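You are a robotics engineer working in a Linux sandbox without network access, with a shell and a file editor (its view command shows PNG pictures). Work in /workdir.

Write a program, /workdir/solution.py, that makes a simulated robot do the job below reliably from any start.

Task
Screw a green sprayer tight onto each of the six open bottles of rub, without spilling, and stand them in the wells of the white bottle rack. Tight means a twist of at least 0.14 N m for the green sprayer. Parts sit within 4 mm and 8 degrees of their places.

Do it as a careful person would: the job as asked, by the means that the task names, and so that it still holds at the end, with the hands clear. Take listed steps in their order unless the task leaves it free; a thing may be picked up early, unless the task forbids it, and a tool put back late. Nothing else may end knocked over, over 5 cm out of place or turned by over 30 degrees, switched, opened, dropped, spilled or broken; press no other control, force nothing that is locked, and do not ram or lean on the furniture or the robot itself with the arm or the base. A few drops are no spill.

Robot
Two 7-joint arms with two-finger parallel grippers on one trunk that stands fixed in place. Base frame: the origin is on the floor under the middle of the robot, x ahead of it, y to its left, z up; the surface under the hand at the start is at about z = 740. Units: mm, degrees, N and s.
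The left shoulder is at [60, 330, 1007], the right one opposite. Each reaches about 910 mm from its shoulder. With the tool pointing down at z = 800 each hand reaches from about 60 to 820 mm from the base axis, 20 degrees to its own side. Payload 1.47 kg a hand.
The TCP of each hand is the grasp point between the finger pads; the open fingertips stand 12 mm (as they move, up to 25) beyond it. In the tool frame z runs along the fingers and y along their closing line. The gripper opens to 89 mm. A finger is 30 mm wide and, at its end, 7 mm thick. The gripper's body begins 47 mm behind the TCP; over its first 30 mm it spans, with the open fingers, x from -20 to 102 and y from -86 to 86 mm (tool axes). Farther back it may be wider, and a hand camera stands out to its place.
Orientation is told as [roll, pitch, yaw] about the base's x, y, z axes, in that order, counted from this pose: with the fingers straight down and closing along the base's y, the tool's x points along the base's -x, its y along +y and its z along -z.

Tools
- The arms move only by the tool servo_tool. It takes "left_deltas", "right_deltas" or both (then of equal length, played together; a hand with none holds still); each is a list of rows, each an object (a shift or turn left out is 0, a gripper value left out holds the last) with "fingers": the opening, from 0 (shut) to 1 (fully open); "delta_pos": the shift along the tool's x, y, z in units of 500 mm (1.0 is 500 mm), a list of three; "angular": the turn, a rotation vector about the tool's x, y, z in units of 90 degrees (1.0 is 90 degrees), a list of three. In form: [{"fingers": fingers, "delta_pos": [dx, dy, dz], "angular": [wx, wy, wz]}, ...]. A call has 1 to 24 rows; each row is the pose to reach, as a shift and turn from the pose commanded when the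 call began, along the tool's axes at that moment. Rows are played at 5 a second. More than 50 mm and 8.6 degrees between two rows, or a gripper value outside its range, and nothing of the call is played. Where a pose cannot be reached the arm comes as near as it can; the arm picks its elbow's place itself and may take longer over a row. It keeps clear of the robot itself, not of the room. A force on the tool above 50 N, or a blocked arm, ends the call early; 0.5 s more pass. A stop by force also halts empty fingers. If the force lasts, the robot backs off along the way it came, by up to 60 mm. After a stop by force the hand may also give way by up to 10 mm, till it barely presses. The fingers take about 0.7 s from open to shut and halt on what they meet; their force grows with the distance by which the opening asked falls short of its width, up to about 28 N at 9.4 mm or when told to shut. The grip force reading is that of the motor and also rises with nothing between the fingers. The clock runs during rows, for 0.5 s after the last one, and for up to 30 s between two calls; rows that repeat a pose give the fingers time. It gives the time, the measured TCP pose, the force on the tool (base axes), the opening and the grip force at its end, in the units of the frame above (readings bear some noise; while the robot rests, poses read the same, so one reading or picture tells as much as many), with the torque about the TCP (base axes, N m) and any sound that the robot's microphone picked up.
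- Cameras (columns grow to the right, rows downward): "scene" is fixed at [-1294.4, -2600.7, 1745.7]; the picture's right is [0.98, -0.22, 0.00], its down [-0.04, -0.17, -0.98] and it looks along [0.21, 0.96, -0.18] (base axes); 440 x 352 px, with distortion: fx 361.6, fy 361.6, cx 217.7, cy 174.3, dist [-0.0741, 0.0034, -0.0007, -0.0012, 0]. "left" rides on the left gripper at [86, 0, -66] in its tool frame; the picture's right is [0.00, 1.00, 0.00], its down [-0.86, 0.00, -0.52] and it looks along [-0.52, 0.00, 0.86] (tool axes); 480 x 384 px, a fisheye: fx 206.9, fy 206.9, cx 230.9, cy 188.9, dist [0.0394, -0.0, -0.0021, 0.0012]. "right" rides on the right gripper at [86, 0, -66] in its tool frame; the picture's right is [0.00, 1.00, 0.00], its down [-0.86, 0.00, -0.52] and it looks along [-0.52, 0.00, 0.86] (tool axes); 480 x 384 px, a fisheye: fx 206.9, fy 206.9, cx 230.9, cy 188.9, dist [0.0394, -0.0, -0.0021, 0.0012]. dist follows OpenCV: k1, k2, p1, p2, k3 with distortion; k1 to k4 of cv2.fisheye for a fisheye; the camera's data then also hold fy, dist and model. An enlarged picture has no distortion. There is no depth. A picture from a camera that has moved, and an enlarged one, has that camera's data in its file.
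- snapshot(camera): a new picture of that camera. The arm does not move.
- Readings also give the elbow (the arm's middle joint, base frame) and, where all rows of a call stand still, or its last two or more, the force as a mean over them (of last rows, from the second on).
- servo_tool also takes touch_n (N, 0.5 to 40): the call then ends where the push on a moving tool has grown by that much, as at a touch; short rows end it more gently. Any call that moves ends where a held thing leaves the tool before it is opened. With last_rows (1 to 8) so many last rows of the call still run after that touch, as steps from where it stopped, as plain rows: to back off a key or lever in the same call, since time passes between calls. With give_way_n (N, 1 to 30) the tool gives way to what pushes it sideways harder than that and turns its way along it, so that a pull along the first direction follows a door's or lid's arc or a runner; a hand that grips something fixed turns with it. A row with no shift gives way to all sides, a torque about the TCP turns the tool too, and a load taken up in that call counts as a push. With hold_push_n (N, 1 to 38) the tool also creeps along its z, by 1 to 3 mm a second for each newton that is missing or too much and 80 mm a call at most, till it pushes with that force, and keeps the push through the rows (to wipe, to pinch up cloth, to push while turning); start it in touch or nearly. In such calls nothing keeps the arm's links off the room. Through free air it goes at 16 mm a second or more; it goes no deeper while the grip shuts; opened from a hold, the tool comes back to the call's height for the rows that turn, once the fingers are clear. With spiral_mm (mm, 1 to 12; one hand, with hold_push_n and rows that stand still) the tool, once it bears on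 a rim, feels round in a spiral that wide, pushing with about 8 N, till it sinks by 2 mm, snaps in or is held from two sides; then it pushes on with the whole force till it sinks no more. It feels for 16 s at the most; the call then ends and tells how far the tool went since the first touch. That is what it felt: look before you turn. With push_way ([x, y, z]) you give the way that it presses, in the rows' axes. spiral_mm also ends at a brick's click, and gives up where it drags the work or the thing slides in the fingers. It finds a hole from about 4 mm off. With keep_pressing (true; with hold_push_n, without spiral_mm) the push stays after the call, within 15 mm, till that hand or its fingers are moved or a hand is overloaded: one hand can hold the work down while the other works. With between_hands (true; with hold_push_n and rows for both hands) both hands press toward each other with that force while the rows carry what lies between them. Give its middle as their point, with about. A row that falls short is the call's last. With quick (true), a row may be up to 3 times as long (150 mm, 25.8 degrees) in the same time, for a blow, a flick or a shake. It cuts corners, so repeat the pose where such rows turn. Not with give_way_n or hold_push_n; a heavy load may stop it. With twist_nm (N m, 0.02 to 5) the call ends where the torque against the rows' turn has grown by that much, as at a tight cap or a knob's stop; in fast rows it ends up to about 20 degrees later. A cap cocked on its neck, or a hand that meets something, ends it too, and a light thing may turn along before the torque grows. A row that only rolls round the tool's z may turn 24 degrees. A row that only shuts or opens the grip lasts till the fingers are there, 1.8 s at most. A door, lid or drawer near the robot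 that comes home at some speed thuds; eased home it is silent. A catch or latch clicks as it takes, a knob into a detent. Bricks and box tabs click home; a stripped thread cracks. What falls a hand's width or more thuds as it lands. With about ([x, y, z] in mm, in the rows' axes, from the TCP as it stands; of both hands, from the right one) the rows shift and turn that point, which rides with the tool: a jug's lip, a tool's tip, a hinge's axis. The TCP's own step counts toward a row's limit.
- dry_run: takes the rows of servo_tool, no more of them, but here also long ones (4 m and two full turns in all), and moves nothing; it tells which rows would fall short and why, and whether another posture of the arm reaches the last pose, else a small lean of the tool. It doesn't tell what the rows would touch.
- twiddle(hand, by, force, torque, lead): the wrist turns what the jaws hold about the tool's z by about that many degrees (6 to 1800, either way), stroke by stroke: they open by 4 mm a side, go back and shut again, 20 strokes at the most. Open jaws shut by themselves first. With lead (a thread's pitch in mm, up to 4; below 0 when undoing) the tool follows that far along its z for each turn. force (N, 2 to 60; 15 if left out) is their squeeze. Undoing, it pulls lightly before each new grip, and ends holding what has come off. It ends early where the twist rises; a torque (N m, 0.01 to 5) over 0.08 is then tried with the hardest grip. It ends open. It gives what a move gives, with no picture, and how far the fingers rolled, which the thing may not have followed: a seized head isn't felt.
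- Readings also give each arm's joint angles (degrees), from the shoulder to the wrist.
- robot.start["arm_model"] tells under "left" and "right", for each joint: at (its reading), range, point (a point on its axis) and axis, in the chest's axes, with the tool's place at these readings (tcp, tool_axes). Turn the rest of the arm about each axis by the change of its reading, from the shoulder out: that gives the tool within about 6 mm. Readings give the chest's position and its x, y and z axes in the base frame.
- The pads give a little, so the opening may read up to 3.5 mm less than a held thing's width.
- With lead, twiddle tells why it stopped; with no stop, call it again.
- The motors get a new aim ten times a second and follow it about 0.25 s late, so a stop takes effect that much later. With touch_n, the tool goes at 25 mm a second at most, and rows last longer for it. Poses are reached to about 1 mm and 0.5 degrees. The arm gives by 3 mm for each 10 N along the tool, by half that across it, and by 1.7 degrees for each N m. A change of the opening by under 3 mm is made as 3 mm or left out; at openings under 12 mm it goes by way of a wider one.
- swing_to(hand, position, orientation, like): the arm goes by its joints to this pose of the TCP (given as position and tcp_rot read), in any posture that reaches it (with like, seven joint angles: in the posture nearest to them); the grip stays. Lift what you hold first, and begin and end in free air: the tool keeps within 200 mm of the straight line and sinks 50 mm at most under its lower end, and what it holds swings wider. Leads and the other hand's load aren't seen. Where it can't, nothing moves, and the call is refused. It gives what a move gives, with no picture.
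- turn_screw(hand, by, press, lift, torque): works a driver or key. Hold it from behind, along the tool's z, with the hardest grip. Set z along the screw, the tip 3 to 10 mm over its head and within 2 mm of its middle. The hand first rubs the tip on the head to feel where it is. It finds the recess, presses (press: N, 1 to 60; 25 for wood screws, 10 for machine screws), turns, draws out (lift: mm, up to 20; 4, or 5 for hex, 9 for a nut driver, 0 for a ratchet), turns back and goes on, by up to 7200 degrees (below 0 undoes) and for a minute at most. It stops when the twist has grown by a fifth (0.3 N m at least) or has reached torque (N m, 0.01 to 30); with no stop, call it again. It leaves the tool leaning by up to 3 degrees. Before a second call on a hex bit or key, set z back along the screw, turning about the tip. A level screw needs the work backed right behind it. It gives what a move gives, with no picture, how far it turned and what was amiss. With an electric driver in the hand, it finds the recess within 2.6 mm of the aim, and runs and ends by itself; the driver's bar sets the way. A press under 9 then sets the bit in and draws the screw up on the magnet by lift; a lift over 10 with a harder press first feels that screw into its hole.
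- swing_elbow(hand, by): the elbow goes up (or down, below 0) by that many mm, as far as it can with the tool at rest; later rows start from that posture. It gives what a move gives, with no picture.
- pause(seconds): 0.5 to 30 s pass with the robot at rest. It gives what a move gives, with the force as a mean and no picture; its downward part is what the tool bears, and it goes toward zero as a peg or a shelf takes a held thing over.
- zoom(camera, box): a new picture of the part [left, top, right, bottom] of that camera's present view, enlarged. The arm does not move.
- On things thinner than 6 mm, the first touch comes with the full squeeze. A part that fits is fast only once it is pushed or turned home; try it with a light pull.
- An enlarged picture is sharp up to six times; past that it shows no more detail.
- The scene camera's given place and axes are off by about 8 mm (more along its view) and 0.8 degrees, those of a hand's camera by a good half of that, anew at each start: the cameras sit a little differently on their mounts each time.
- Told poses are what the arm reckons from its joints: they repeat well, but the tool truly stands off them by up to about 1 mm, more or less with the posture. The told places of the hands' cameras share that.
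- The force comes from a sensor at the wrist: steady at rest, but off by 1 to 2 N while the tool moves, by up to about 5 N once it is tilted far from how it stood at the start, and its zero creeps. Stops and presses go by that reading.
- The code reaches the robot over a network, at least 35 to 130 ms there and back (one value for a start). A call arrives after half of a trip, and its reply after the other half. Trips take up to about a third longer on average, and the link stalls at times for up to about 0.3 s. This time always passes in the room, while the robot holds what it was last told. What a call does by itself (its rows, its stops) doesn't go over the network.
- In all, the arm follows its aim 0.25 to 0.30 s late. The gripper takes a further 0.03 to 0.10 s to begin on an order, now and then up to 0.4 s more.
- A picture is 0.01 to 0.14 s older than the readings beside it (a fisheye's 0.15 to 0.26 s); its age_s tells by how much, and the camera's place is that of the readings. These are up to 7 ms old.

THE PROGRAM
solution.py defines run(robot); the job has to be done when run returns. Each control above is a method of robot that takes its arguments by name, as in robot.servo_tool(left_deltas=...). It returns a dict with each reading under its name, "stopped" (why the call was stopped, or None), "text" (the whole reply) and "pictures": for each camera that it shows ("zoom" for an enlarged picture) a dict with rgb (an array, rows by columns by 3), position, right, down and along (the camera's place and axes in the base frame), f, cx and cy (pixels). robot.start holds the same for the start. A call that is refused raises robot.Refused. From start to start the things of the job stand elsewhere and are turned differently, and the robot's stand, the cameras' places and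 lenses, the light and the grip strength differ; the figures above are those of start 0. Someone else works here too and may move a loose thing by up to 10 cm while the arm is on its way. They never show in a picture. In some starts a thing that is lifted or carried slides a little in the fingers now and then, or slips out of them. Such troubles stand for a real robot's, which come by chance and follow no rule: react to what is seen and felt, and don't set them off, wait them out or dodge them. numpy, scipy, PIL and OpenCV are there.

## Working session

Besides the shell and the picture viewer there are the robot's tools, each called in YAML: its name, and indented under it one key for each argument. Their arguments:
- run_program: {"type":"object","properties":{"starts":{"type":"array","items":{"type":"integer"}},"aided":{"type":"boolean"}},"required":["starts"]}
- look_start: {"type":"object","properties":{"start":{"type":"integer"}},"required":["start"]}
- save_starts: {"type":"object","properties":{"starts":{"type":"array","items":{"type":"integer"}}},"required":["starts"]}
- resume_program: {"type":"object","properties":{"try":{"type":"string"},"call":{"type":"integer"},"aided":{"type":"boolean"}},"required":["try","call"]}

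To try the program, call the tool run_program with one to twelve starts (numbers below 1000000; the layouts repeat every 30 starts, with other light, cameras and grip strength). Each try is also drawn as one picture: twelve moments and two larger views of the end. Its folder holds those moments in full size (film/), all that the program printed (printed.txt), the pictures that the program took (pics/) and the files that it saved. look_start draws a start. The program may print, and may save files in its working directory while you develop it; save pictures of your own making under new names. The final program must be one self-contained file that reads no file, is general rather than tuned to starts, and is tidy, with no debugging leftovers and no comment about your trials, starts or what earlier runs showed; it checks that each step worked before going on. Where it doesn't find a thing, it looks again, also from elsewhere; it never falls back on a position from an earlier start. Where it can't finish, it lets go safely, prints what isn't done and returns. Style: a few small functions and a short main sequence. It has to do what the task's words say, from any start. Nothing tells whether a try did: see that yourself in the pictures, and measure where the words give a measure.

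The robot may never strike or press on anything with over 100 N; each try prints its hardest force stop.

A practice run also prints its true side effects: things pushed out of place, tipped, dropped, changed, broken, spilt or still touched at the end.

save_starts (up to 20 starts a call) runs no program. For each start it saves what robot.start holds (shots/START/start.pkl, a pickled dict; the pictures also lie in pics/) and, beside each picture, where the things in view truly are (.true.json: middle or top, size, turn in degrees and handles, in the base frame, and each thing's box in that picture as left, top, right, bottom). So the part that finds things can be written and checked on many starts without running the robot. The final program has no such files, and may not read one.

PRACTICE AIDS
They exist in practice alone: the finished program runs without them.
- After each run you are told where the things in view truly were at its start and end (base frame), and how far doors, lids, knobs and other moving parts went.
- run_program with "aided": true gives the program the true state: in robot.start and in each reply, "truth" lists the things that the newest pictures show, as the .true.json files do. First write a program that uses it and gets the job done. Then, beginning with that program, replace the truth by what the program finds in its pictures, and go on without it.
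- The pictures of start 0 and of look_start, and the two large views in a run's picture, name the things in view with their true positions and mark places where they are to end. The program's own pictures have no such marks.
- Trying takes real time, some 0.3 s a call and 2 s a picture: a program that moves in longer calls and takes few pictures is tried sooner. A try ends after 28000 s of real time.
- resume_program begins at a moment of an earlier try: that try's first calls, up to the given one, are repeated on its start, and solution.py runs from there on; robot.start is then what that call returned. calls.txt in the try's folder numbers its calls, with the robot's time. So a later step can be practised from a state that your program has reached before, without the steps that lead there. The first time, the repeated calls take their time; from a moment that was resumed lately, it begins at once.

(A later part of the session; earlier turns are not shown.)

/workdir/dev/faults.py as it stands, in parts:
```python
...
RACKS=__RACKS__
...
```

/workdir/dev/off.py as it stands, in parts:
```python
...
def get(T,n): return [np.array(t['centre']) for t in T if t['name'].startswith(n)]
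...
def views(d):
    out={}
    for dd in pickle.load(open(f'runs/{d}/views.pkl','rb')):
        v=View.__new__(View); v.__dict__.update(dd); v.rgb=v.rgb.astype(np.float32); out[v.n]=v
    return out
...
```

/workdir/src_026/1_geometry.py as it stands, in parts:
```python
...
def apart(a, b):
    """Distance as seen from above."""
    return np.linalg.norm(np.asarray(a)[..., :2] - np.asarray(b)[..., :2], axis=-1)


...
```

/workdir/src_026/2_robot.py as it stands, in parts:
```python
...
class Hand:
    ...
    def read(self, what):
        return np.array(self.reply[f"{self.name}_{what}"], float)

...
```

run_program:
  starts: [60,63,65,66,68,70,71,72,74,75,80,84]
  aided: true

```text
start 60: the program ran to its end; ended at 1185 s after 723 calls; force stops 0; side effects: none; picture: runs/027_start60/film.png
truly, at the start (base frame, mm): white bottle rack middle [519.0, 9.0, 750.0], turned 179.0 degrees; open bottle of rub middle [336.0, -173.0, 771.0], turned -36.0 degrees; open bottle of rub middle [396.0, -166.0, 771.0], turned 11.0 degrees; open bottle of rub middle [455.0, -159.0, 771.0], turned 58.0 degrees; open bottle of rub middle [329.0, -116.0, 771.0], turned 105.0 degrees; open bottle of rub middle [389.0, -109.0, 771.0], turned 152.0 degrees; open bottle of rub middle [448.0, -102.0, 771.0], turned -161.0 degrees; green sprayer middle [361.0, 208.0, 752.0], turned -143.0 degrees; green sprayer middle [415.0, 66.0, 752.0], turned 146.0 degrees; green sprayer middle [366.0, 241.0, 752.0], turned -146.0 degrees; green sprayer middle [574.0, 218.0, 752.0], turned 92.0 degrees; green sprayer middle [332.0, 156.0, 752.0], turned -133.0 degrees; green sprayer middle [437.0, 168.0, 752.0], turned -62.0 degrees; pink sprayer holder middle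 [490.0, 255.0, 764.0], turned -99.0 degrees; small blue tray middle [392.0, -137.0, 747.0], turned -83.0 degrees; drip pan middle [539.0, 535.0, 750.0], turned -90.0 degrees
truly, at the end (base frame, mm): white bottle rack middle [519.0, 9.0, 750.0], turned 179.0 degrees; open bottle of rub middle [336.0, -173.0, 771.0], turned -36.0 degrees; open bottle of rub middle [396.0, -166.0, 771.0], turned 11.0 degrees; open bottle of rub middle [455.0, -159.0, 771.0], turned 58.0 degrees; open bottle of rub middle [520.0, 35.0, 773.0], turned -30.0 degrees; open bottle of rub middle [570.0, -19.0, 773.0], turned 168.0 degrees; open bottle of rub middle [571.0, 34.0, 773.0], turned 115.0 degrees; green sprayer middle [571.0, 34.0, 787.0], turned -65.0 degrees; green sprayer middle [356.0, -20.0, 752.0], turned 32.0 degrees; green sprayer middle [570.0, -19.0, 787.0], turned 12.0 degrees; green sprayer middle [574.0, 218.0, 752.0], turned 92.0 degrees; green sprayer middle [520.0, 35.0, 787.0], turned -96.0 degrees; green sprayer middle [496.0, 74.0, 752.0], turned 79.0 degrees; capping leaflet middle [748.0, 34.0, 873.0], turned -100.0 degrees; pink sprayer holder middle [490.0, 255.0, 764.0], turned -99.0 degrees; small blue tray middle [392.0, -137.0, 747.0], turned -83.0 degrees
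('lift60', 'seated', 'pick')
Looking again, because injected lift60.
Looking again, because the right hand was stopped on its way: stopped in row 4 (right hand): the held thing left the tool; the commanded pose is now the measured one.
Looking again, because injected seated.
Looking again, because injected pick.
enough
real 1569 s

start 63: the program ran to its end; ended at 999 s after 660 calls; force stops 0; side effects: none; picture: runs/027_start63/film.png
truly, at the start (base frame, mm): white bottle rack middle [530.0, 43.0, 750.0], turned -89.0 degrees; open bottle of rub middle [441.0, -167.0, 771.0], turned -46.0 degrees; open bottle of rub middle [501.0, -170.0, 771.0], turned 1.0 degrees; open bottle of rub middle [561.0, -173.0, 771.0], turned 48.0 degrees; open bottle of rub middle [444.0, -109.0, 771.0], turned 95.0 degrees; open bottle of rub middle [504.0, -112.0, 771.0], turned 142.0 degrees; open bottle of rub middle [564.0, -115.0, 771.0], turned -171.0 degrees; green sprayer middle [472.0, 274.0, 752.0], turned 102.0 degrees; green sprayer middle [423.0, 139.0, 752.0], turned 163.0 degrees; green sprayer middle [434.0, 2.0, 752.0], turned 51.0 degrees; green sprayer middle [663.0, 329.0, 752.0], turned 74.0 degrees; green sprayer middle [564.0, 362.0, 752.0], turned -139.0 degrees; green sprayer middle [646.0, 48.0, 752.0], turned 31.0 degrees; pink sprayer holder middle [555.0, 245.0, 764.0], turned -90.0 degrees; small blue tray middle [502.0, -141.0, 747.0], turned -93.0 degrees; capping leaflet middle [784.0, 24.0, 873.0], turned -82.0 degrees
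truly, at the end (base frame, mm): white bottle rack middle [530.0, 43.0, 750.0], turned -88.0 degrees; open bottle of rub middle [557.0, -8.0, 773.0], turned -88.0 degrees; open bottle of rub middle [501.0, -170.0, 771.0], turned 1.0 degrees; open bottle of rub middle [561.0, -173.0, 771.0], turned 48.0 degrees; open bottle of rub middle [554.0, 96.0, 773.0], turned -28.0 degrees; open bottle of rub middle [556.0, 44.0, 773.0], turned 12.0 degrees; open bottle of rub middle [564.0, -115.0, 771.0], turned -171.0 degrees; green sprayer middle [554.0, 96.0, 787.0], turned -37.0 degrees; green sprayer middle [423.0, 139.0, 752.0], turned 163.0 degrees; green sprayer middle [557.0, -8.0, 787.0], turned -30.0 degrees; green sprayer middle [556.0, 44.0, 787.0], turned -113.0 degrees; green sprayer middle [564.0, 362.0, 752.0], turned -139.0 degrees; green sprayer middle [400.0, 82.0, 752.0], turned -2.0 degrees; small blue tray middle [502.0, -141.0, 747.0], turned -93.0 degrees; capping leaflet middle [784.0, 24.0, 873.0], turned -82.0 degrees; pink sprayer holder middle [555.0, 245.0, 764.0], turned -90.0 degrees
('lift110', 'present', 'wellfail')
Looking again, because injected lift110.
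Looking again, because injected present.
Looking again, because injected wellfail.
enough
real 1270 s

start 65: the program ran to its end; ended at 1260 s after 800 calls; force stops 0; side effects: something was spilt; picture: runs/027_start65/film.png
truly, at the start (base frame, mm): white bottle rack middle [377.0, 108.0, 750.0], turned -178.0 degrees; open bottle of rub middle [447.0, -143.0, 771.0], turned -35.0 degrees; open bottle of rub middle [507.0, -135.0, 771.0], turned 12.0 degrees; open bottle of rub middle [566.0, -127.0, 771.0], turned 59.0 degrees; open bottle of rub middle [439.0, -85.0, 771.0], turned 106.0 degrees; open bottle of rub middle [499.0, -77.0, 771.0], turned 153.0 degrees; open bottle of rub middle [558.0, -69.0, 771.0], turned -160.0 degrees; green sprayer middle [639.0, 68.0, 752.0], turned -67.0 degrees; green sprayer middle [642.0, 419.0, 752.0], turned -153.0 degrees; green sprayer middle [410.0, 205.0, 752.0], turned -65.0 degrees; green sprayer middle [534.0, 14.0, 752.0], turned -172.0 degrees; green sprayer middle [513.0, 443.0, 752.0], turned -163.0 degrees; green sprayer middle [482.0, 279.0, 752.0], turned 42.0 degrees; small blue tray middle [503.0, -106.0, 747.0], turned -82.0 degrees; pink sprayer holder middle [567.0, 303.0, 764.0], turned -91.0 degrees; capping leaflet middle [805.0, 113.0, 873.0], turned -83.0 degrees
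truly, at the end (base frame, mm): white bottle rack middle [377.0, 108.0, 750.0], turned -178.0 degrees; open bottle of rub middle [324.0, 133.0, 773.0], turned -166.0 degrees; open bottle of rub middle [422.0, 81.0, 773.0], turned -117.0 degrees; open bottle of rub middle [567.0, -126.0, 771.0], turned 59.0 degrees; open bottle of rub middle [429.0, 135.0, 773.0], turned -21.0 degrees; open bottle of rub middle [499.0, -77.0, 771.0], turned 153.0 degrees; open bottle of rub middle [377.0, 134.0, 773.0], turned 64.0 degrees; green sprayer middle [377.0, 134.0, 787.0], turned 143.0 degrees; green sprayer middle [410.0, 81.0, 781.0], turned -108.0 degrees; green sprayer middle [429.0, 135.0, 787.0], turned -93.0 degrees; green sprayer middle [324.0, 133.0, 787.0], turned -131.0 degrees; green sprayer middle [513.0, 443.0, 752.0], turned -163.0 degrees; green sprayer middle [482.0, 279.0, 752.0], turned 42.0 degrees; pink sprayer holder middle [567.0, 303.0, 764.0], turned -91.0 degrees; small blue tray middle [503.0, -105.0, 747.0], turned -82.0 degrees; drip pan middle [589.0, 585.0, 750.0], turned -90.0 degrees
('clamped', 'bare', 'lowrack')
Looking again, because injected clamped.
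Looking again, because injected bare.
Looking again, because injected lowrack.
enough
real 2922 s

start 66: the program ran to its end; ended at 1100 s after 687 calls; force stops 0; side effects: none; picture: runs/027_start66/film.png
truly, at the start (base frame, mm): white bottle rack middle [394.0, 158.0, 750.0], turned -86.0 degrees; open bottle of rub middle [463.0, -149.0, 771.0], turned -39.0 degrees; open bottle of rub middle [523.0, -145.0, 771.0], turned 8.0 degrees; open bottle of rub middle [582.0, -140.0, 771.0], turned 55.0 degrees; open bottle of rub middle [459.0, -91.0, 771.0], turned 102.0 degrees; open bottle of rub middle [518.0, -87.0, 771.0], turned 149.0 degrees; open bottle of rub middle [578.0, -82.0, 771.0], turned -164.0 degrees; green sprayer middle [627.0, 54.0, 752.0], turned 122.0 degrees; green sprayer middle [358.0, 24.0, 752.0], turned -143.0 degrees; green sprayer middle [400.0, 6.0, 752.0], turned -95.0 degrees; green sprayer middle [445.0, 295.0, 752.0], turned 162.0 degrees; green sprayer middle [537.0, -21.0, 752.0], turned 18.0 degrees; green sprayer middle [483.0, 363.0, 752.0], turned 20.0 degrees; small blue tray middle [521.0, -116.0, 747.0], turned -86.0 degrees; pink sprayer holder middle [555.0, 245.0, 764.0], turned -90.0 degrees; capping leaflet middle [800.0, 106.0, 873.0], turned -99.0 degrees
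truly, at the end (base frame, mm): white bottle rack middle [394.0, 158.0, 750.0], turned -86.0 degrees; open bottle of rub middle [463.0, -149.0, 771.0], turned -39.0 degrees; open bottle of rub middle [523.0, -145.0, 771.0], turned 8.0 degrees; open bottle of rub middle [583.0, -140.0, 771.0], turned 55.0 degrees; open bottle of rub middle [416.0, 212.0, 773.0], turned 159.0 degrees; open bottle of rub middle [365.0, 208.0, 773.0], turned 30.0 degrees; open bottle of rub middle [368.0, 156.0, 773.0], turned 139.0 degrees; green sprayer middle [368.0, 156.0, 787.0], turned -39.0 degrees; green sprayer middle [358.0, 24.0, 752.0], turned -143.0 degrees; green sprayer middle [416.0, 212.0, 787.0], turned 86.0 degrees; green sprayer middle [445.0, 295.0, 752.0], turned 162.0 degrees; green sprayer middle [365.0, 208.0, 787.0], turned -85.0 degrees; green sprayer middle [483.0, 363.0, 752.0], turned 20.0 degrees; pink sprayer holder middle [555.0, 245.0, 764.0], turned -90.0 degrees; small blue tray middle [521.0, -116.0, 747.0], turned -86.0 degrees; drip pan middle [589.0, 535.0, 750.0], turned -90.0 degrees
('overbottle', 'station', 'overrack')
Looking again, because injected overbottle.
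Looking again, because injected station.
Looking again, because injected overrack.
enough
real 2453 s

start 68: the program ran to its end; ended at 1242 s after 812 calls; force stops 0; side effects: something was spilt; picture: runs/027_start68/film.png
truly, at the start (base frame, mm): white bottle rack middle [351.0, 145.0, 750.0], turned -126.0 degrees; open bottle of rub middle [321.0, -233.0, 771.0], turned -22.0 degrees; open bottle of rub middle [377.0, -212.0, 771.0], turned 25.0 degrees; open bottle of rub middle [433.0, -191.0, 771.0], turned 72.0 degrees; open bottle of rub middle [300.0, -179.0, 771.0], turned 119.0 degrees; open bottle of rub middle [356.0, -158.0, 771.0], turned 166.0 degrees; open bottle of rub middle [412.0, -137.0, 771.0], turned -147.0 degrees; green sprayer middle [530.0, 53.0, 752.0], turned -173.0 degrees; green sprayer middle [432.0, 309.0, 752.0], turned 105.0 degrees; green sprayer middle [552.0, -27.0, 752.0], turned -126.0 degrees; green sprayer middle [466.0, 55.0, 752.0], turned -10.0 degrees; green sprayer middle [398.0, -11.0, 752.0], turned -69.0 degrees; green sprayer middle [586.0, -95.0, 752.0], turned 62.0 degrees; pink sprayer holder middle [505.0, 195.0, 764.0], turned -90.0 degrees; small blue tray middle [366.0, -185.0, 747.0], turned -69.0 degrees; capping leaflet middle [740.0, 90.0, 873.0], turned -92.0 degrees
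truly, at the end (base frame, mm): white bottle rack middle [351.0, 145.0, 750.0], turned -126.0 degrees; open bottle of rub middle [321.0, -233.0, 771.0], turned -23.0 degrees; open bottle of rub middle [300.0, 119.0, 773.0], turned -103.0 degrees; open bottle of rub middle [397.0, -59.0, 755.0], turned -21.0 degrees; open bottle of rub middle [301.0, -178.0, 771.0], turned 118.0 degrees; open bottle of rub middle [331.0, 160.0, 773.0], turned 69.0 degrees; open bottle of rub middle [403.0, 172.0, 773.0], turned 68.0 degrees; green sprayer middle [391.0, -72.0, 755.0], turned 159.0 degrees; green sprayer middle [432.0, 309.0, 752.0], turned 105.0 degrees; green sprayer middle [331.0, 160.0, 787.0], turned -95.0 degrees; green sprayer middle [466.0, 55.0, 752.0], turned -10.0 degrees; green sprayer middle [403.0, 172.0, 787.0], turned -118.0 degrees; green sprayer middle [300.0, 119.0, 787.0], turned -88.0 degrees; pink sprayer holder middle [505.0, 195.0, 764.0], turned -90.0 degrees; small blue tray middle [367.0, -185.0, 747.0], turned -70.0 degrees; drip pan middle [539.0, 485.0, 750.0], turned -90.0 degrees
('overrack', 'lift110', 'tight')
Looking again, because injected overrack.
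Looking again, because the left hand's swing_to was refused: it found no way there; nothing moved.
Looking again, because injected lift110.
Looking again, because injected tight.
enough
real 2040 s

start 70: the program ran to its end; ended at 1639 s after 1055 calls; force stops 0; side effects: none; picture: runs/027_start70/film.png
truly, at the start (base frame, mm): white bottle rack middle [421.0, 142.0, 750.0], turned -21.0 degrees; open bottle of rub middle [401.0, -55.0, 771.0], turned -52.0 degrees; open bottle of rub middle [461.0, -64.0, 771.0], turned -5.0 degrees; open bottle of rub middle [520.0, -73.0, 771.0], turned 42.0 degrees; open bottle of rub middle [410.0, 3.0, 771.0], turned 89.0 degrees; open bottle of rub middle [470.0, -7.0, 771.0], turned 136.0 degrees; open bottle of rub middle [529.0, -16.0, 771.0], turned -177.0 degrees; green sprayer middle [456.0, 304.0, 752.0], turned 79.0 degrees; green sprayer middle [637.0, 126.0, 752.0], turned 1.0 degrees; green sprayer middle [574.0, 139.0, 752.0], turned 84.0 degrees; green sprayer middle [708.0, 472.0, 752.0], turned -63.0 degrees; green sprayer middle [538.0, 91.0, 752.0], turned 102.0 degrees; green sprayer middle [585.0, 480.0, 752.0], turned -131.0 degrees; pink sprayer holder middle [605.0, 345.0, 764.0], turned -90.0 degrees; small blue tray middle [465.0, -35.0, 747.0], turned -99.0 degrees; drip pan middle [639.0, 635.0, 750.0], turned -90.0 degrees
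truly, at the end (base frame, mm): white bottle rack middle [421.0, 143.0, 750.0], turned -21.0 degrees; open bottle of rub middle [423.0, 168.0, 774.0], turned -71.0 degrees; open bottle of rub middle [460.0, 99.0, 773.0], turned -65.0 degrees; open bottle of rub middle [520.0, -74.0, 771.0], turned 42.0 degrees; open bottle of rub middle [478.0, 149.0, 773.0], turned -51.0 degrees; open bottle of rub middle [520.0, 49.0, 755.0], turned 21.0 degrees; open bottle of rub middle [411.0, 118.0, 773.0], turned -78.0 degrees; green sprayer middle [410.0, 173.0, 772.0], turned -110.0 degrees; green sprayer middle [637.0, 126.0, 752.0], turned 1.0 degrees; green sprayer middle [460.0, 99.0, 787.0], turned -48.0 degrees; green sprayer middle [478.0, 149.0, 787.0], turned -134.0 degrees; green sprayer middle [411.0, 118.0, 787.0], turned 17.0 degrees; green sprayer middle [515.0, 63.0, 755.0], turned -159.0 degrees; small blue tray middle [466.0, -36.0, 747.0], turned -99.0 degrees; pink sprayer holder middle [605.0, 345.0, 764.0], turned -90.0 degrees; capping leaflet middle [810.0, 199.0, 873.0], turned -96.0 degrees
('lift110', 'lowrack', 'overbottle')
Looking again, because injected lift110.
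Looking again, because injected lowrack.
Looking again, because something is in the way over the well.
Looking again, because the bottle is not where it was seen.
Looking again, because injected overbottle.
enough
real 1670 s

start 71: the program ran to its end; ended at 1676 s after 1038 calls; force stops 0; side effects: none; picture: runs/027_start71/film.png
truly, at the start (base frame, mm): white bottle rack middle [491.0, -12.0, 750.0], turned -98.0 degrees; open bottle of rub middle [360.0, -230.0, 771.0], turned -41.0 degrees; open bottle of rub middle [420.0, -227.0, 771.0], turned 6.0 degrees; open bottle of rub middle [480.0, -225.0, 771.0], turned 53.0 degrees; open bottle of rub middle [358.0, -172.0, 771.0], turned 100.0 degrees; open bottle of rub middle [418.0, -169.0, 771.0], turned 147.0 degrees; open bottle of rub middle [478.0, -167.0, 771.0], turned -166.0 degrees; green sprayer middle [623.0, 278.0, 752.0], turned 168.0 degrees; green sprayer middle [308.0, 0.0, 752.0], turned 98.0 degrees; green sprayer middle [319.0, 122.0, 752.0], turned -79.0 degrees; green sprayer middle [551.0, 172.0, 752.0], turned -174.0 degrees; green sprayer middle [371.0, -44.0, 752.0], turned -167.0 degrees; green sprayer middle [316.0, 35.0, 752.0], turned 148.0 degrees; pink sprayer holder middle [473.0, 188.0, 764.0], turned -87.0 degrees; small blue tray middle [419.0, -198.0, 747.0], turned -88.0 degrees; capping leaflet middle [686.0, 3.0, 873.0], turned -87.0 degrees
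truly, at the end (base frame, mm): white bottle rack middle [491.0, -12.0, 750.0], turned -98.0 degrees; open bottle of rub middle [360.0, -229.0, 771.0], turned -41.0 degrees; open bottle of rub middle [420.0, -227.0, 771.0], turned 6.0 degrees; open bottle of rub middle [480.0, -225.0, 771.0], turned 53.0 degrees; open bottle of rub middle [473.0, 43.0, 773.0], turned 20.0 degrees; open bottle of rub middle [525.0, 36.0, 773.0], turned 19.0 degrees; open bottle of rub middle [478.0, -167.0, 771.0], turned -166.0 degrees; green sprayer middle [623.0, 278.0, 752.0], turned 168.0 degrees; green sprayer middle [360.0, -55.0, 752.0], turned 109.0 degrees; green sprayer middle [475.0, 203.0, 800.0], turned 151.0 degrees; green sprayer middle [551.0, 172.0, 752.0], turned -174.0 degrees; green sprayer middle [525.0, 36.0, 787.0], turned -127.0 degrees; green sprayer middle [473.0, 43.0, 787.0], turned -69.0 degrees; pink sprayer holder middle [473.0, 188.0, 764.0], turned -87.0 degrees; small blue tray middle [419.0, -198.0, 747.0], turned -88.0 degrees; drip pan middle [539.0, 485.0, 750.0], turned -90.0 degrees
('station', 'clamped', 'present')
Looking again, because injected station.
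Looking again, because injected clamped.
Looking again, because injected present.
Looking again, because the sprayer's outline doesn't fit.
Looking again, because the sprayer's outline doesn't fit.
Looking again, because the sprayer's outline doesn't fit.
Looking again, because the sprayer's outline doesn't fit.
Looking again, because the sprayer's outline doesn't fit.
Looking again, because the sprayer's outline doesn't fit.
Looking again, because the sprayer's outline doesn't fit.
Looking again, because the sprayer's outline doesn't fit.
Looking again, because the sprayer's outline doesn't fit.
Looking again, because the sprayer's outline doesn't fit.
Not done: 4 of the six bottles are not capped and in the rack.
real 2595 s

start 72: the program ran to its end; ended at 1103 s after 691 calls; force stops 0; side effects: none; picture: runs/027_start72/film.png
truly, at the start (base frame, mm): white bottle rack middle [487.0, 34.0, 750.0], turned -89.0 degrees; open bottle of rub middle [374.0, -175.0, 771.0], turned -39.0 degrees; open bottle of rub middle [434.0, -171.0, 771.0], turned 8.0 degrees; open bottle of rub middle [494.0, -167.0, 771.0], turned 55.0 degrees; open bottle of rub middle [370.0, -117.0, 771.0], turned 102.0 degrees; open bottle of rub middle [430.0, -113.0, 771.0], turned 149.0 degrees; open bottle of rub middle [490.0, -109.0, 771.0], turned -164.0 degrees; green sprayer middle [384.0, 266.0, 752.0], turned 64.0 degrees; green sprayer middle [352.0, -8.0, 752.0], turned 171.0 degrees; green sprayer middle [386.0, 57.0, 752.0], turned 166.0 degrees; green sprayer middle [470.0, 400.0, 752.0], turned 146.0 degrees; green sprayer middle [382.0, 85.0, 752.0], turned 165.0 degrees; green sprayer middle [578.0, 46.0, 752.0], turned -50.0 degrees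; pink sprayer holder middle [505.0, 245.0, 764.0], turned -90.0 degrees; small blue tray middle [432.0, -142.0, 747.0], turned -86.0 degrees; capping leaflet middle [715.0, -1.0, 873.0], turned -92.0 degrees
truly, at the end (base frame, mm): white bottle rack middle [487.0, 34.0, 750.0], turned -89.0 degrees; open bottle of rub middle [374.0, -174.0, 771.0], turned -39.0 degrees; open bottle of rub middle [434.0, -170.0, 771.0], turned 8.0 degrees; open bottle of rub middle [494.0, -167.0, 771.0], turned 55.0 degrees; open bottle of rub middle [460.0, 85.0, 773.0], turned 164.0 degrees; open bottle of rub middle [513.0, 35.0, 773.0], turned 141.0 degrees; open bottle of rub middle [513.0, -17.0, 773.0], turned 78.0 degrees; green sprayer middle [513.0, 35.0, 787.0], turned 4.0 degrees; green sprayer middle [292.0, -18.0, 752.0], turned -5.0 degrees; green sprayer middle [513.0, -17.0, 787.0], turned -80.0 degrees; green sprayer middle [470.0, 400.0, 752.0], turned 146.0 degrees; green sprayer middle [460.0, 85.0, 787.0], turned -131.0 degrees; green sprayer middle [578.0, 46.0, 752.0], turned -50.0 degrees; small blue tray middle [432.0, -142.0, 747.0], turned -86.0 degrees; capping leaflet middle [715.0, -1.0, 873.0], turned -92.0 degrees; pink sprayer holder middle [505.0, 245.0, 764.0], turned -90.0 degrees
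('tight', 'overbottle', 'lift60')
Looking again, because injected tight.
Looking again, because injected overbottle.
Looking again, because injected lift60.
enough
real 2525 s

start 74: the program ran to its end; ended at 758 s after 460 calls; force stops 0; side effects: none; picture: runs/027_start74/film.png
truly, at the start (base frame, mm): white bottle rack middle [490.0, 156.0, 750.0], turned -89.0 degrees; open bottle of rub middle [293.0, -41.0, 771.0], turned -42.0 degrees; open bottle of rub middle [353.0, -40.0, 771.0], turned 5.0 degrees; open bottle of rub middle [413.0, -40.0, 771.0], turned 52.0 degrees; open bottle of rub middle [292.0, 17.0, 771.0], turned 99.0 degrees; open bottle of rub middle [352.0, 18.0, 771.0], turned 146.0 degrees; open bottle of rub middle [412.0, 18.0, 771.0], turned -167.0 degrees; green sprayer middle [572.0, 290.0, 752.0], turned 49.0 degrees; green sprayer middle [415.0, 224.0, 752.0], turned 62.0 degrees; green sprayer middle [361.0, 175.0, 752.0], turned -157.0 degrees; green sprayer middle [551.0, 471.0, 752.0], turned 116.0 degrees; green sprayer middle [313.0, 188.0, 752.0], turned -130.0 degrees; green sprayer middle [560.0, 24.0, 752.0], turned -129.0 degrees; small blue tray middle [353.0, -11.0, 747.0], turned -89.0 degrees; pink sprayer holder middle [505.0, 345.0, 764.0], turned -90.0 degrees; teal face cloth middle [658.0, -325.0, 765.0], its own corners [[761.0, -308.0, 747.0], [669.0, -391.0, 743.0], [691.0, -403.0, 744.0], [703.0, -246.0, 747.0]], 23% lying open
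truly, at the end (base frame, mm): white bottle rack middle [490.0, 155.0, 750.0], turned -89.0 degrees; open bottle of rub middle [293.0, -41.0, 771.0], turned -42.0 degrees; open bottle of rub middle [353.0, -40.0, 771.0], turned 5.0 degrees; open bottle of rub middle [455.0, 206.0, 773.0], turned -96.0 degrees; open bottle of rub middle [293.0, 17.0, 771.0], turned 99.0 degrees; open bottle of rub middle [353.0, 18.0, 771.0], turned 146.0 degrees; open bottle of rub middle [516.0, 207.0, 773.0], turned 36.0 degrees; green sprayer middle [572.0, 290.0, 752.0], turned 49.0 degrees; green sprayer middle [415.0, 224.0, 752.0], turned 62.0 degrees; green sprayer middle [516.0, 207.0, 787.0], turned -100.0 degrees; green sprayer middle [551.0, 471.0, 752.0], turned 116.0 degrees; green sprayer middle [313.0, 188.0, 752.0], turned -130.0 degrees; green sprayer middle [443.0, 205.0, 780.0], turned -93.0 degrees; pink sprayer holder middle [505.0, 345.0, 764.0], turned -90.0 degrees; small blue tray middle [353.0, -11.0, 747.0], turned -89.0 degrees; teal face cloth middle [658.0, -325.0, 765.0], its own corners [[761.0, -308.0, 747.0], [669.0, -391.0, 743.0], [691.0, -403.0, 744.0], [703.0, -246.0, 747.0]], 23% lying open
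('lift60', 'overrack', 'bare')
Looking again, because injected lift60.
Looking again, because injected overrack.
Traceback (most recent call last):
  File "solution.py", line 1096, in g
    try: r=f(*a,**k)
           ~^^^^^^^^
  File "solution.py", line 691, in best_grasp
    room = sum(np.all(points[:, 2] > top[cells]) for top in swollen) - 1
           ~~~^^^^^^^^^^^^^^^^^^^^^^^^^^^^^^^^^^^^^^^^^^^^^^^^^^^^^^
  File "solution.py", line 691, in <genexpr>
    room = sum(np.all(points[:, 2] > top[cells]) for top in swollen) - 1
                                     ~~~^^^^^^^
IndexError: index 300 is out of bounds for axis 1 with size 300
real 1618 s

start 75: the program ran to its end; ended at 1309 s after 873 calls; force stops 0; side effects: none; picture: runs/027_start75/film.png
truly, at the start (base frame, mm): white bottle rack middle [530.0, -19.0, 750.0], turned -95.0 degrees; open bottle of rub middle [351.0, -217.0, 771.0], turned -54.0 degrees; open bottle of rub middle [410.0, -228.0, 771.0], turned -7.0 degrees; open bottle of rub middle [469.0, -239.0, 771.0], turned 40.0 degrees; open bottle of rub middle [362.0, -160.0, 771.0], turned 87.0 degrees; open bottle of rub middle [421.0, -171.0, 771.0], turned 134.0 degrees; open bottle of rub middle [480.0, -182.0, 771.0], turned -179.0 degrees; green sprayer middle [483.0, 186.0, 752.0], turned -79.0 degrees; green sprayer middle [626.0, 304.0, 752.0], turned 110.0 degrees; green sprayer middle [458.0, 97.0, 752.0], turned -157.0 degrees; green sprayer middle [417.0, 24.0, 752.0], turned -156.0 degrees; green sprayer middle [439.0, 121.0, 752.0], turned 95.0 degrees; green sprayer middle [445.0, 248.0, 752.0], turned 123.0 degrees; small blue tray middle [415.0, -200.0, 747.0], turned -101.0 degrees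; teal face cloth middle [708.0, -475.0, 765.0], its own corners [[811.0, -458.0, 747.0], [719.0, -541.0, 743.0], [741.0, -553.0, 744.0], [754.0, -396.0, 747.0]], 23% lying open; pink sprayer holder middle [572.0, 181.0, 764.0], turned -96.0 degrees
truly, at the end (base frame, mm): white bottle rack middle [529.0, -19.0, 750.0], turned -95.0 degrees; open bottle of rub middle [355.0, 161.0, 755.0], turned -138.0 degrees; open bottle of rub middle [551.0, -73.0, 773.0], turned -123.0 degrees; open bottle of rub middle [470.0, -239.0, 771.0], turned 40.0 degrees; open bottle of rub middle [556.0, -22.0, 773.0], turned -43.0 degrees; open bottle of rub middle [552.0, 40.0, 774.0], turned 15.0 degrees; open bottle of rub middle [509.0, 36.0, 773.0], turned 63.0 degrees; green sprayer middle [551.0, -73.0, 787.0], turned -25.0 degrees; green sprayer middle [626.0, 304.0, 752.0], turned 110.0 degrees; green sprayer middle [544.0, 50.0, 781.0], turned 19.0 degrees; green sprayer middle [509.0, 36.0, 787.0], turned -100.0 degrees; green sprayer middle [556.0, -22.0, 787.0], turned -124.0 degrees; green sprayer middle [346.0, 172.0, 755.0], turned -138.0 degrees; small blue tray middle [416.0, -199.0, 747.0], turned -101.0 degrees; capping leaflet middle [797.0, 8.0, 873.0], turned -100.0 degrees; pink sprayer holder middle [572.0, 181.0, 764.0], turned -96.0 degrees
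('lowrack', 'lift110', 'station')
Looking again, because the fingers missed the sprayer.
Looking again, because injected lowrack.
Looking again, because injected lift110.
Looking again, because injected station.
enough
real 3925 s

start 80: the program ran to its end; ended at 1230 s after 778 calls; force stops 0; side effects: spilled 8 ml or g; something was spilt; picture: runs/027_start80/film.png
truly, at the start (base frame, mm): white bottle rack middle [370.0, 18.0, 750.0], turned 178.0 degrees; open bottle of rub middle [508.0, -172.0, 771.0], turned -57.0 degrees; open bottle of rub middle [566.0, -186.0, 771.0], turned -10.0 degrees; open bottle of rub middle [624.0, -200.0, 771.0], turned 37.0 degrees; open bottle of rub middle [521.0, -116.0, 771.0], turned 84.0 degrees; open bottle of rub middle [579.0, -130.0, 771.0], turned 131.0 degrees; open bottle of rub middle [638.0, -144.0, 771.0], turned 178.0 degrees; green sprayer middle [453.0, 148.0, 752.0], turned -103.0 degrees; green sprayer middle [429.0, 208.0, 752.0], turned 103.0 degrees; green sprayer middle [620.0, 32.0, 752.0], turned 65.0 degrees; green sprayer middle [624.0, 223.0, 752.0], turned 53.0 degrees; green sprayer middle [540.0, -41.0, 752.0], turned -32.0 degrees; green sprayer middle [544.0, 281.0, 752.0], turned -179.0 degrees; pink sprayer holder middle [555.0, 145.0, 764.0], turned -90.0 degrees; small blue tray middle [573.0, -158.0, 747.0], turned -104.0 degrees; drip pan middle [589.0, 435.0, 750.0], turned -90.0 degrees
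truly, at the end (base frame, mm): white bottle rack middle [370.0, 18.0, 750.0], turned 178.0 degrees; open bottle of rub middle [422.0, -10.0, 773.0], turned -176.0 degrees; open bottle of rub middle [566.0, -186.0, 771.0], turned -10.0 degrees; open bottle of rub middle [625.0, -200.0, 771.0], turned 37.0 degrees; open bottle of rub middle [423.0, 42.0, 773.0], turned 97.0 degrees; open bottle of rub middle [382.0, 210.0, 755.0], turned 151.0 degrees; open bottle of rub middle [320.0, 46.0, 773.0], turned 62.0 degrees; green sprayer middle [423.0, 42.0, 787.0], turned 79.0 degrees; green sprayer middle [382.0, 224.0, 753.0], turned -164.0 degrees; green sprayer middle [320.0, 46.0, 787.0], turned -114.0 degrees; green sprayer middle [624.0, 223.0, 752.0], turned 53.0 degrees; green sprayer middle [422.0, -10.0, 787.0], turned 107.0 degrees; green sprayer middle [544.0, 281.0, 752.0], turned -179.0 degrees; pink sprayer holder middle [555.0, 145.0, 764.0], turned -90.0 degrees; small blue tray middle [573.0, -158.0, 747.0], turned -104.0 degrees; drip pan middle [589.0, 435.0, 750.0], turned -90.0 degrees
('seated', 'tight', 'lift110')
Looking again, because injected seated.
Looking again, because injected tight.
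Looking again, because injected lift110.
enough
real 3278 s

start 84: the program ran to its end; ended at 1227 s after 754 calls; force stops 0; side effects: none; picture: runs/027_start84/film.png
truly, at the start (base frame, mm): white bottle rack middle [517.0, 65.0, 750.0], turned 170.0 degrees; open bottle of rub middle [389.0, -120.0, 771.0], turned -40.0 degrees; open bottle of rub middle [449.0, -117.0, 771.0], turned 7.0 degrees; open bottle of rub middle [509.0, -113.0, 771.0], turned 54.0 degrees; open bottle of rub middle [386.0, -63.0, 771.0], turned 101.0 degrees; open bottle of rub middle [446.0, -59.0, 771.0], turned 148.0 degrees; open bottle of rub middle [506.0, -55.0, 771.0], turned -165.0 degrees; green sprayer middle [447.0, 440.0, 752.0], turned -153.0 degrees; green sprayer middle [511.0, 404.0, 752.0], turned 78.0 degrees; green sprayer middle [389.0, 185.0, 752.0], turned 70.0 degrees; green sprayer middle [433.0, 283.0, 752.0], turned -132.0 degrees; green sprayer middle [586.0, 312.0, 752.0], turned 24.0 degrees; green sprayer middle [344.0, 134.0, 752.0], turned -98.0 degrees; small blue tray middle [448.0, -88.0, 747.0], turned -87.0 degrees; pink sprayer holder middle [505.0, 295.0, 764.0], turned -90.0 degrees; teal face cloth middle [658.0, -375.0, 765.0], its own corners [[761.0, -358.0, 747.0], [669.0, -441.0, 743.0], [691.0, -453.0, 744.0], [703.0, -296.0, 747.0]], 23% lying open
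truly, at the end (base frame, mm): white bottle rack middle [518.0, 65.0, 750.0], turned 170.0 degrees; open bottle of rub middle [390.0, -120.0, 771.0], turned -40.0 degrees; open bottle of rub middle [450.0, -117.0, 771.0], turned 7.0 degrees; open bottle of rub middle [510.0, -113.0, 771.0], turned 54.0 degrees; open bottle of rub middle [574.0, 82.0, 773.0], turned -44.0 degrees; open bottle of rub middle [565.0, 31.0, 773.0], turned 106.0 degrees; open bottle of rub middle [514.0, 40.0, 773.0], turned 69.0 degrees; green sprayer middle [447.0, 440.0, 752.0], turned -153.0 degrees; green sprayer middle [511.0, 404.0, 752.0], turned 78.0 degrees; green sprayer middle [574.0, 82.0, 787.0], turned -126.0 degrees; green sprayer middle [425.0, 187.0, 752.0], turned 180.0 degrees; green sprayer middle [514.0, 40.0, 787.0], turned -91.0 degrees; green sprayer middle [565.0, 31.0, 787.0], turned -10.0 degrees; small blue tray middle [448.0, -88.0, 747.0], turned -87.0 degrees; capping leaflet middle [758.0, 102.0, 873.0], turned -100.0 degrees; pink sprayer holder middle [493.0, 287.0, 764.0], turned -88.0 degrees
('lift110', 'pick', 'overrack')
Looking again, because injected lift110.
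Looking again, because injected pick.
Looking again, because the bottle did not go into its well.
Looking again, because injected overrack.
enough
real 3246 s
```

```bash
cd /workdir
cp /tmp/faults.py dev/faults_built.py
cat > dev/track.py <<'E'
exec(open('dev/off.py').read())
import re
def track(d):
    """prints faults, failures and every time a bottle is seen tilted"""
    V=views(d); T={int(l.split()[0]):float(l.split()[1]) for l in open(f'runs/{d}/calls.txt') if l[0].isdigit()}; ev=[]; last=None; c=0
    for l in open(f'runs/{d}/log.txt'):
        m=re.search(r'c(\d+)(-(\d+))?',l[:22]); c=int(m[3] or m[1]) if m else c
        if re.search('##|!!|heard|STOP|tighten|put_down|stand_in',l): ev.append((c,l.strip()[:130]))
    seen={}
    for k,v in V.items():
        for t in v.truth:
            if 'bottle of' in t['name'] and t.get('tilt',0)>8:
                key=tuple(np.round(np.array(t['centre'])/15).astype(int)); seen.setdefault(key,[k,k,t])[1]=k
    for a,b,t in seen.values(): ev.append((a,'   bottle at %s tilt %d seen t%d..%d'%(t['centre'],t['tilt'],T[a],T[b])))
    print('==',d)
    for c,l in sorted(ev,key=lambda e:e[0]): print('  t%d'%T.get(c,0),l)
if __name__=='__main__':
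    for d in sys.argv[1:]: track(d)
E
python3 dev/track.py 027_start65 027_start68 027_start80 027_start75 027_start71 | grep -v "outline doesn"
```

```text
== 027_start65
  t273 ## FAULT clamped
  t280 !! c163-175 t280 clamp(left,right,[400.  -2. 975.]) failed: injected clamped
  t312 c181-189 t312 r490 put_down -> None
  t317    bottle at [374.0, -9.0, 755.0] tilt 90 seen t317..372
  t453 c267-278 t453 r796 tighten -> None
  t486 c288-300 t486 r893 stand_in_well(right,[428. 132. 761.],M) -> None
  t537 ## FAULT bare at [ 466.9    7.9 1015.4]
  t542 c337 right servo_tool  ['heard: thud'] [466.9, 7.7, 1015.4] F [0.2, -0.1, 0.2] M [0.01, 0.01, -0.04] op 30.0 g 0.0 rot [0.4, 0.0, 
  t543 !! c336-338 t543 insert(right,[500. -76. 744.]) failed: injected bare
  t771 c471-482 t771 r1666 tighten -> None
  t806 c493-505 t806 r1800 stand_in_well(right,[376. 132. 761.],M) -> None
  t978 c605-616 t978 r2341 tighten -> None
  t1001 ## FAULT lowrack at [438.8  76.3 859.8]
  t1005 !! c631-636 t1005 hang(right) failed: injected lowrack
  t1005 !! c626-636 t1005 stand_in_well(right,[428.  80. 761.],M) failed: injected lowrack
  t1019    bottle at [422.0, 81.0, 773.0] tilt 57 seen t1019..1250
  t1227 c767-778 t1227 r2860 tighten -> None
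== 027_start68
  t299 c182-193 t299 r307 tighten -> None
  t322 ## FAULT overrack at [375.5 210.8 940.5]
  t324 c212 right servo_tool  ['heard: thud'] [375.5, 210.8, 940.6] F [0.0, -0.3, 0.0] M [0.02, 0.01, 0.02] op 34.4 g 0.1 rot [0.2, -0.1,
  t326 !! c208-213 t326 hang(right) failed: injected overrack
  t326 !! c203-213 t326 stand_in_well(right,[359.5 201.4 761. ],M) failed: injected overrack
  t400 !! c260-260 t400 clamp(left,right,[406. -10. 975.]) failed: the left hand's swing_to was refused: it found no way there; nothing m
  t490 c309-316 t490 r510 tighten -> None
  t525 c326-338 t525 r545 stand_in_well(right,[401.6 170.8 761. ],M) -> None
  t647 ## FAULT lift110 at [ 357.5 -158.1  922.9]
  t650 c422 right servo_tool  ['heard: thud'] [357.6, -158.1, 922.9] F [-0.2, 0.3, 0.1] M [-0.06, -0.02, 0.01] op 34.4 g 0.1 rot [3.8, -1
  t651 !! c387-423 t651 run_down(right,[ 357.7 -157.1  790.6]) failed: injected lift110
  t776 c491-502 t776 r763 tighten -> None
  t810 c512-524 t810 r799 stand_in_well(right,[329.  159.3 761. ],M) -> None
  t974 c624-635 t974 r1090 tighten -> None
  t983 ## FAULT tight at [ 406.7  -12.8 1002.3]
  t993 c647 right servo_tool  ['heard: thud'] [406.7, -12.7, 1002.2] F [-0.1, 0.6, 0.0] M [-0.11, -0.01, 0.01] op 34.0 g 0.0 rot [16.8, 1
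  t994 !! c645-648 t994 stand_in_well(right,[371.  128.7 761. ],M) failed: injected tight
  t1004    bottle at [397.0, -59.0, 755.0] tilt 90 seen t1004..1232
  t1208 c778-789 t1208 r1871 tighten -> None
== 027_start80
  t208 ## FAULT seated
  t208 !! c119-133 t208 insert(right,[ 524. -114.  744.]) failed: injected seated
  t397 c185-232 t397 r654 tighten -> None
  t429 c242-254 t429 r736 stand_in_well(right,[425.3  41.2 761. ],M) -> None
  t593 c353-364 t593 r1403 tighten -> None
  t601 ## FAULT tight at [ 499.7   10.4 1000.9]
  t612 c376 right servo_tool  ['heard: thud'] [499.7, 10.4, 1001.0] F [-0.2, -0.4, 0.2] M [0.01, -0.04, -0.04] op 34.6 g 0.0 rot [15.0, 1
  t613 !! c374-377 t613 stand_in_well(right,[373.4  44.  761. ],M) failed: injected tight
  t623    bottle at [482.0, -25.0, 755.0] tilt 90 seen t623..677
  t703 c422-429 t703 r1875 put_down -> None
  t710    bottle at [382.0, 210.0, 755.0] tilt 99 seen t710..1220
  t913 c557-568 t913 r2498 tighten -> None
  t946 c579-591 t946 r2605 stand_in_well(right,[422.6 -10.7 761. ],M) -> None
  t1068 ## FAULT lift110 at [ 641.  -142.4  923.5]
  t1070 c674 right servo_tool  ['heard: thud'] [641.0, -142.5, 923.5] F [-0.8, 0.5, 0.1] M [-0.08, -0.14, -0.01] op 34.6 g 0.1 rot [4.1, -
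  t1072 !! c639-675 t1072 run_down(right,[ 639.5 -144.1  791.5]) failed: injected lift110
  t1197 c744-755 t1197 r3205 tighten -> None
== 027_start75
  t156 !! c90-101 t156 pick_up(left,[444.  92. 751.]) failed: the fingers missed the sprayer
  t371 c232-243 t371 r486 tighten -> None
  t394 ## FAULT lowrack at [569.   25.  859.5]
  t398 !! c259-264 t398 hang(right) failed: injected lowrack
  t398 !! c254-264 t398 stand_in_well(right,[561.3  31.  761. ],M) failed: injected lowrack
  t411    bottle at [552.0, 40.0, 774.0] tilt 65 seen t411..1299
  t612 c395-406 t612 r1218 tighten -> None
  t644 c416-428 t644 r1402 stand_in_well(right,[555.9 -20.7 761. ],M) -> None
  t762 ## FAULT lift110 at [ 480.4 -179.6  923.5]
  t764 c511 right servo_tool  ['heard: thud'] [480.5, -179.7, 923.4] F [0.0, -0.8, 0.4] M [0.12, 0.01, 0.0] op 34.0 g 0.1 rot [3.9, -0.1,
  t765 !! c476-512 t765 run_down(right,[ 479.7 -181.1  790.6]) failed: injected lift110
  t894 c581-592 t894 r2382 tighten -> None
  t925 c602-614 t925 r2553 stand_in_well(right,[509.6  36.4 761. ],M) -> None
  t1054 ## FAULT station at [ 398.9  120.8 1000.9]
  t1055 c704 right servo_tool  ['heard: thud'] [398.9, 120.8, 1001.0] F [-0.8, -1.6, 0.5] M [0.23, -0.12, -0.02] op 34.4 g 0.0 rot [0.0, 0
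  t1057 !! c701-705 t1057 hang(right) failed: injected station
  t1057 !! c695-705 t1057 clamp(left,right,[400. 120. 975.]) failed: injected station
  t1073    bottle at [355.0, 162.0, 755.0] tilt 90 seen t1073..1299
  t1275 c840-851 t1275 r3810 tighten -> None
== 027_start71
  t270 ## FAULT station at [ 398.9   77.3 1002.5]
  t271 c174 right servo_tool  ['heard: thud'] [398.9, 77.3, 1002.5] F [-0.5, 0.1, 0.3] M [-0.01, -0.06, -0.01] op 34.4 g 0.1 rot [0.2, 0.
  t272 !! c171-175 t272 hang(right) failed: injected station
  t272 !! c165-175 t272 clamp(left,right,[400.  78. 975.]) failed: injected station
  t402 c243-254 t402 r616 tighten -> None
  t435 c264-276 t435 r712 stand_in_well(right,[523.8  35.3 761. ],M) -> None
  t475 c291-299 t475 r768 put_down -> None
  t649 ## FAULT clamped
  t656 !! c407-419 t656 clamp(left,right,[400.  78. 975.]) failed: injected clamped
  t687 c425-431 t687 r1089 put_down -> None
  t692    bottle at [383.0, 55.0, 755.0] tilt 90 seen t692..745
  t827 c509-520 t827 r1340 tighten -> None
  t861 c530-542 t861 r1406 stand_in_well(right,[472.5  43.4 761. ],M) -> None
  t887 ## FAULT present at [400.2 115.5 970.9]
  t897 c562 left servo_tool  ['heard: thud'] [400.2, 115.5, 971.0] F [0.4, -0.9, 1.4] M [0.29, -0.01, -0.03] op 34.0 g 0.0 rot [179.3, -8
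  t898 !! c557-563 t898 present(left,[400. 100. 975.],[-2.   0.  15.7],[-0.992, -0.0, 0.128]) failed: injected present
```

```bash
cd /workdir; cat > /tmp/t.py <<'E'
exec(open('dev/off.py').read())
V=views('027_start80'); last=None
for k,v in V.items():
    if 370<k<470:
        T=[t for t in v.truth if (('bottle of' in t['name'] or 'green' in t['name']) and (apart(t['centre'],[482,-25])<30 or apart(t['centre'],[382,210])<25 or t['centre'][2]>820))]
        s=str([{a:b for a,b in t.items() if a not in('box','size')} for t in T])
        if s!=last: print(k,s[:420]); last=s
print({t['name'] for v in V.values() for t in v.truth})
E
python3 /tmp/t.py; grep -v -e TOUCH -e dark_disc runs/027_start80/log.txt | grep -A12 'c374-377' | cut -c1-200; ls runs/027_start80 runs/027_start80/film | head -30
```

```text
385 [{'name': 'open bottle of rub', 'centre': [482.0, -25.0, 755.0], 'yaw': -12.0, 'tilt': 90, 'foot_top_z': [734.0, 776.0]}, {'name': 'green sprayer', 'centre': [479.0, -39.0, 755.0], 'yaw': -12.0, 'tilt': 90, 'foot_top_z': [744.0, 767.0]}]
436 [{'name': 'open bottle of rub', 'centre': [382.0, 210.0, 755.0], 'yaw': 151.0, 'tilt': 99, 'foot_top_z': [732.0, 777.0]}, {'name': 'green sprayer', 'centre': [382.0, 224.0, 753.0], 'yaw': -164.0, 'tilt': 99, 'foot_top_z': [734.0, 772.0]}]
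{'small blue tray', 'pink sprayer holder', 'white bottle rack', 'steel ram', 'perforated cylinder', 'teal face cloth', 'drip pan', 'open bottle of rub', 'capping leaflet', 'green sprayer'}
  !! c374-377 t613 stand_in_well(right,[373.4  44.  761. ],M) failed: injected tight
  c377-381 t618 r1529 back_off -> None
  c381-409 t662 r1711 survey -> Scene(rack [372.  18.] b[[628, -200], [510, -170], [568, -186], [640, -142]] lying [[478, -56, 751], [532, -52, 751], [630, 44, 751], [646, 220, 751], [540, 270, 751]] 
  c413-413 t670 r1739 fit_sprayer -> ([479.6 -40.5 753. ],[-0.216, -0.969, -0.119]) | true [479.0, -39.0, 755.0] tilt 90
  c413-413 t670 r1739 on_a_bottle -> True
  c413-413 t670 r1739 best_grasp -> ((-24,44,0,-12,1),0)
  c413-413 t670 r1739 best_grasp -> ((-24,44,0,-12,1),0)
  c418-418 t677 r1764 fit_sprayer -> ([479.9 -40.5 755.1],[-0.225, -0.97, -0.093]) | true [479.0, -39.0, 755.0] tilt 90
  c409-422 t684 r1791 pick_up(left,[478. -56. 751.]) -> ([-23.9   0.   18.3],[-0.996, 0.0, 0.093],False)
  c422-429 t703 r1875 put_down -> None
  c429-432 t706 r1882 back_off -> None
  c432-460 t749 r2016 survey -> Scene(rack [372.  18.] b[[628, -200], [510, -170], [566, -186], [640, -142]] lying [[532, -52, 751], [630, 44, 751], [646, 220, 751], [386, 244, 751], [540, 270, 751]] 
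  c464-464 t757 r2041 fit_sprayer -> ([539.2 -42.9 752.8],[-0.67, -0.731, -0.126]) | true [540.0, -41.0, 752.0] tilt 97
runs/027_start80:
calls.txt
film
film.png
log.txt
pics
printed.txt
solution.py
views.pkl

runs/027_start80/film:
00_0s.png
01_41s.png
02_90s.png
03_132s.png
04_188s.png
05_301s.png
06_416s.png
07_639s.png
08_750s.png
09_876s.png
10_1078s.png
11_1230s.png
```

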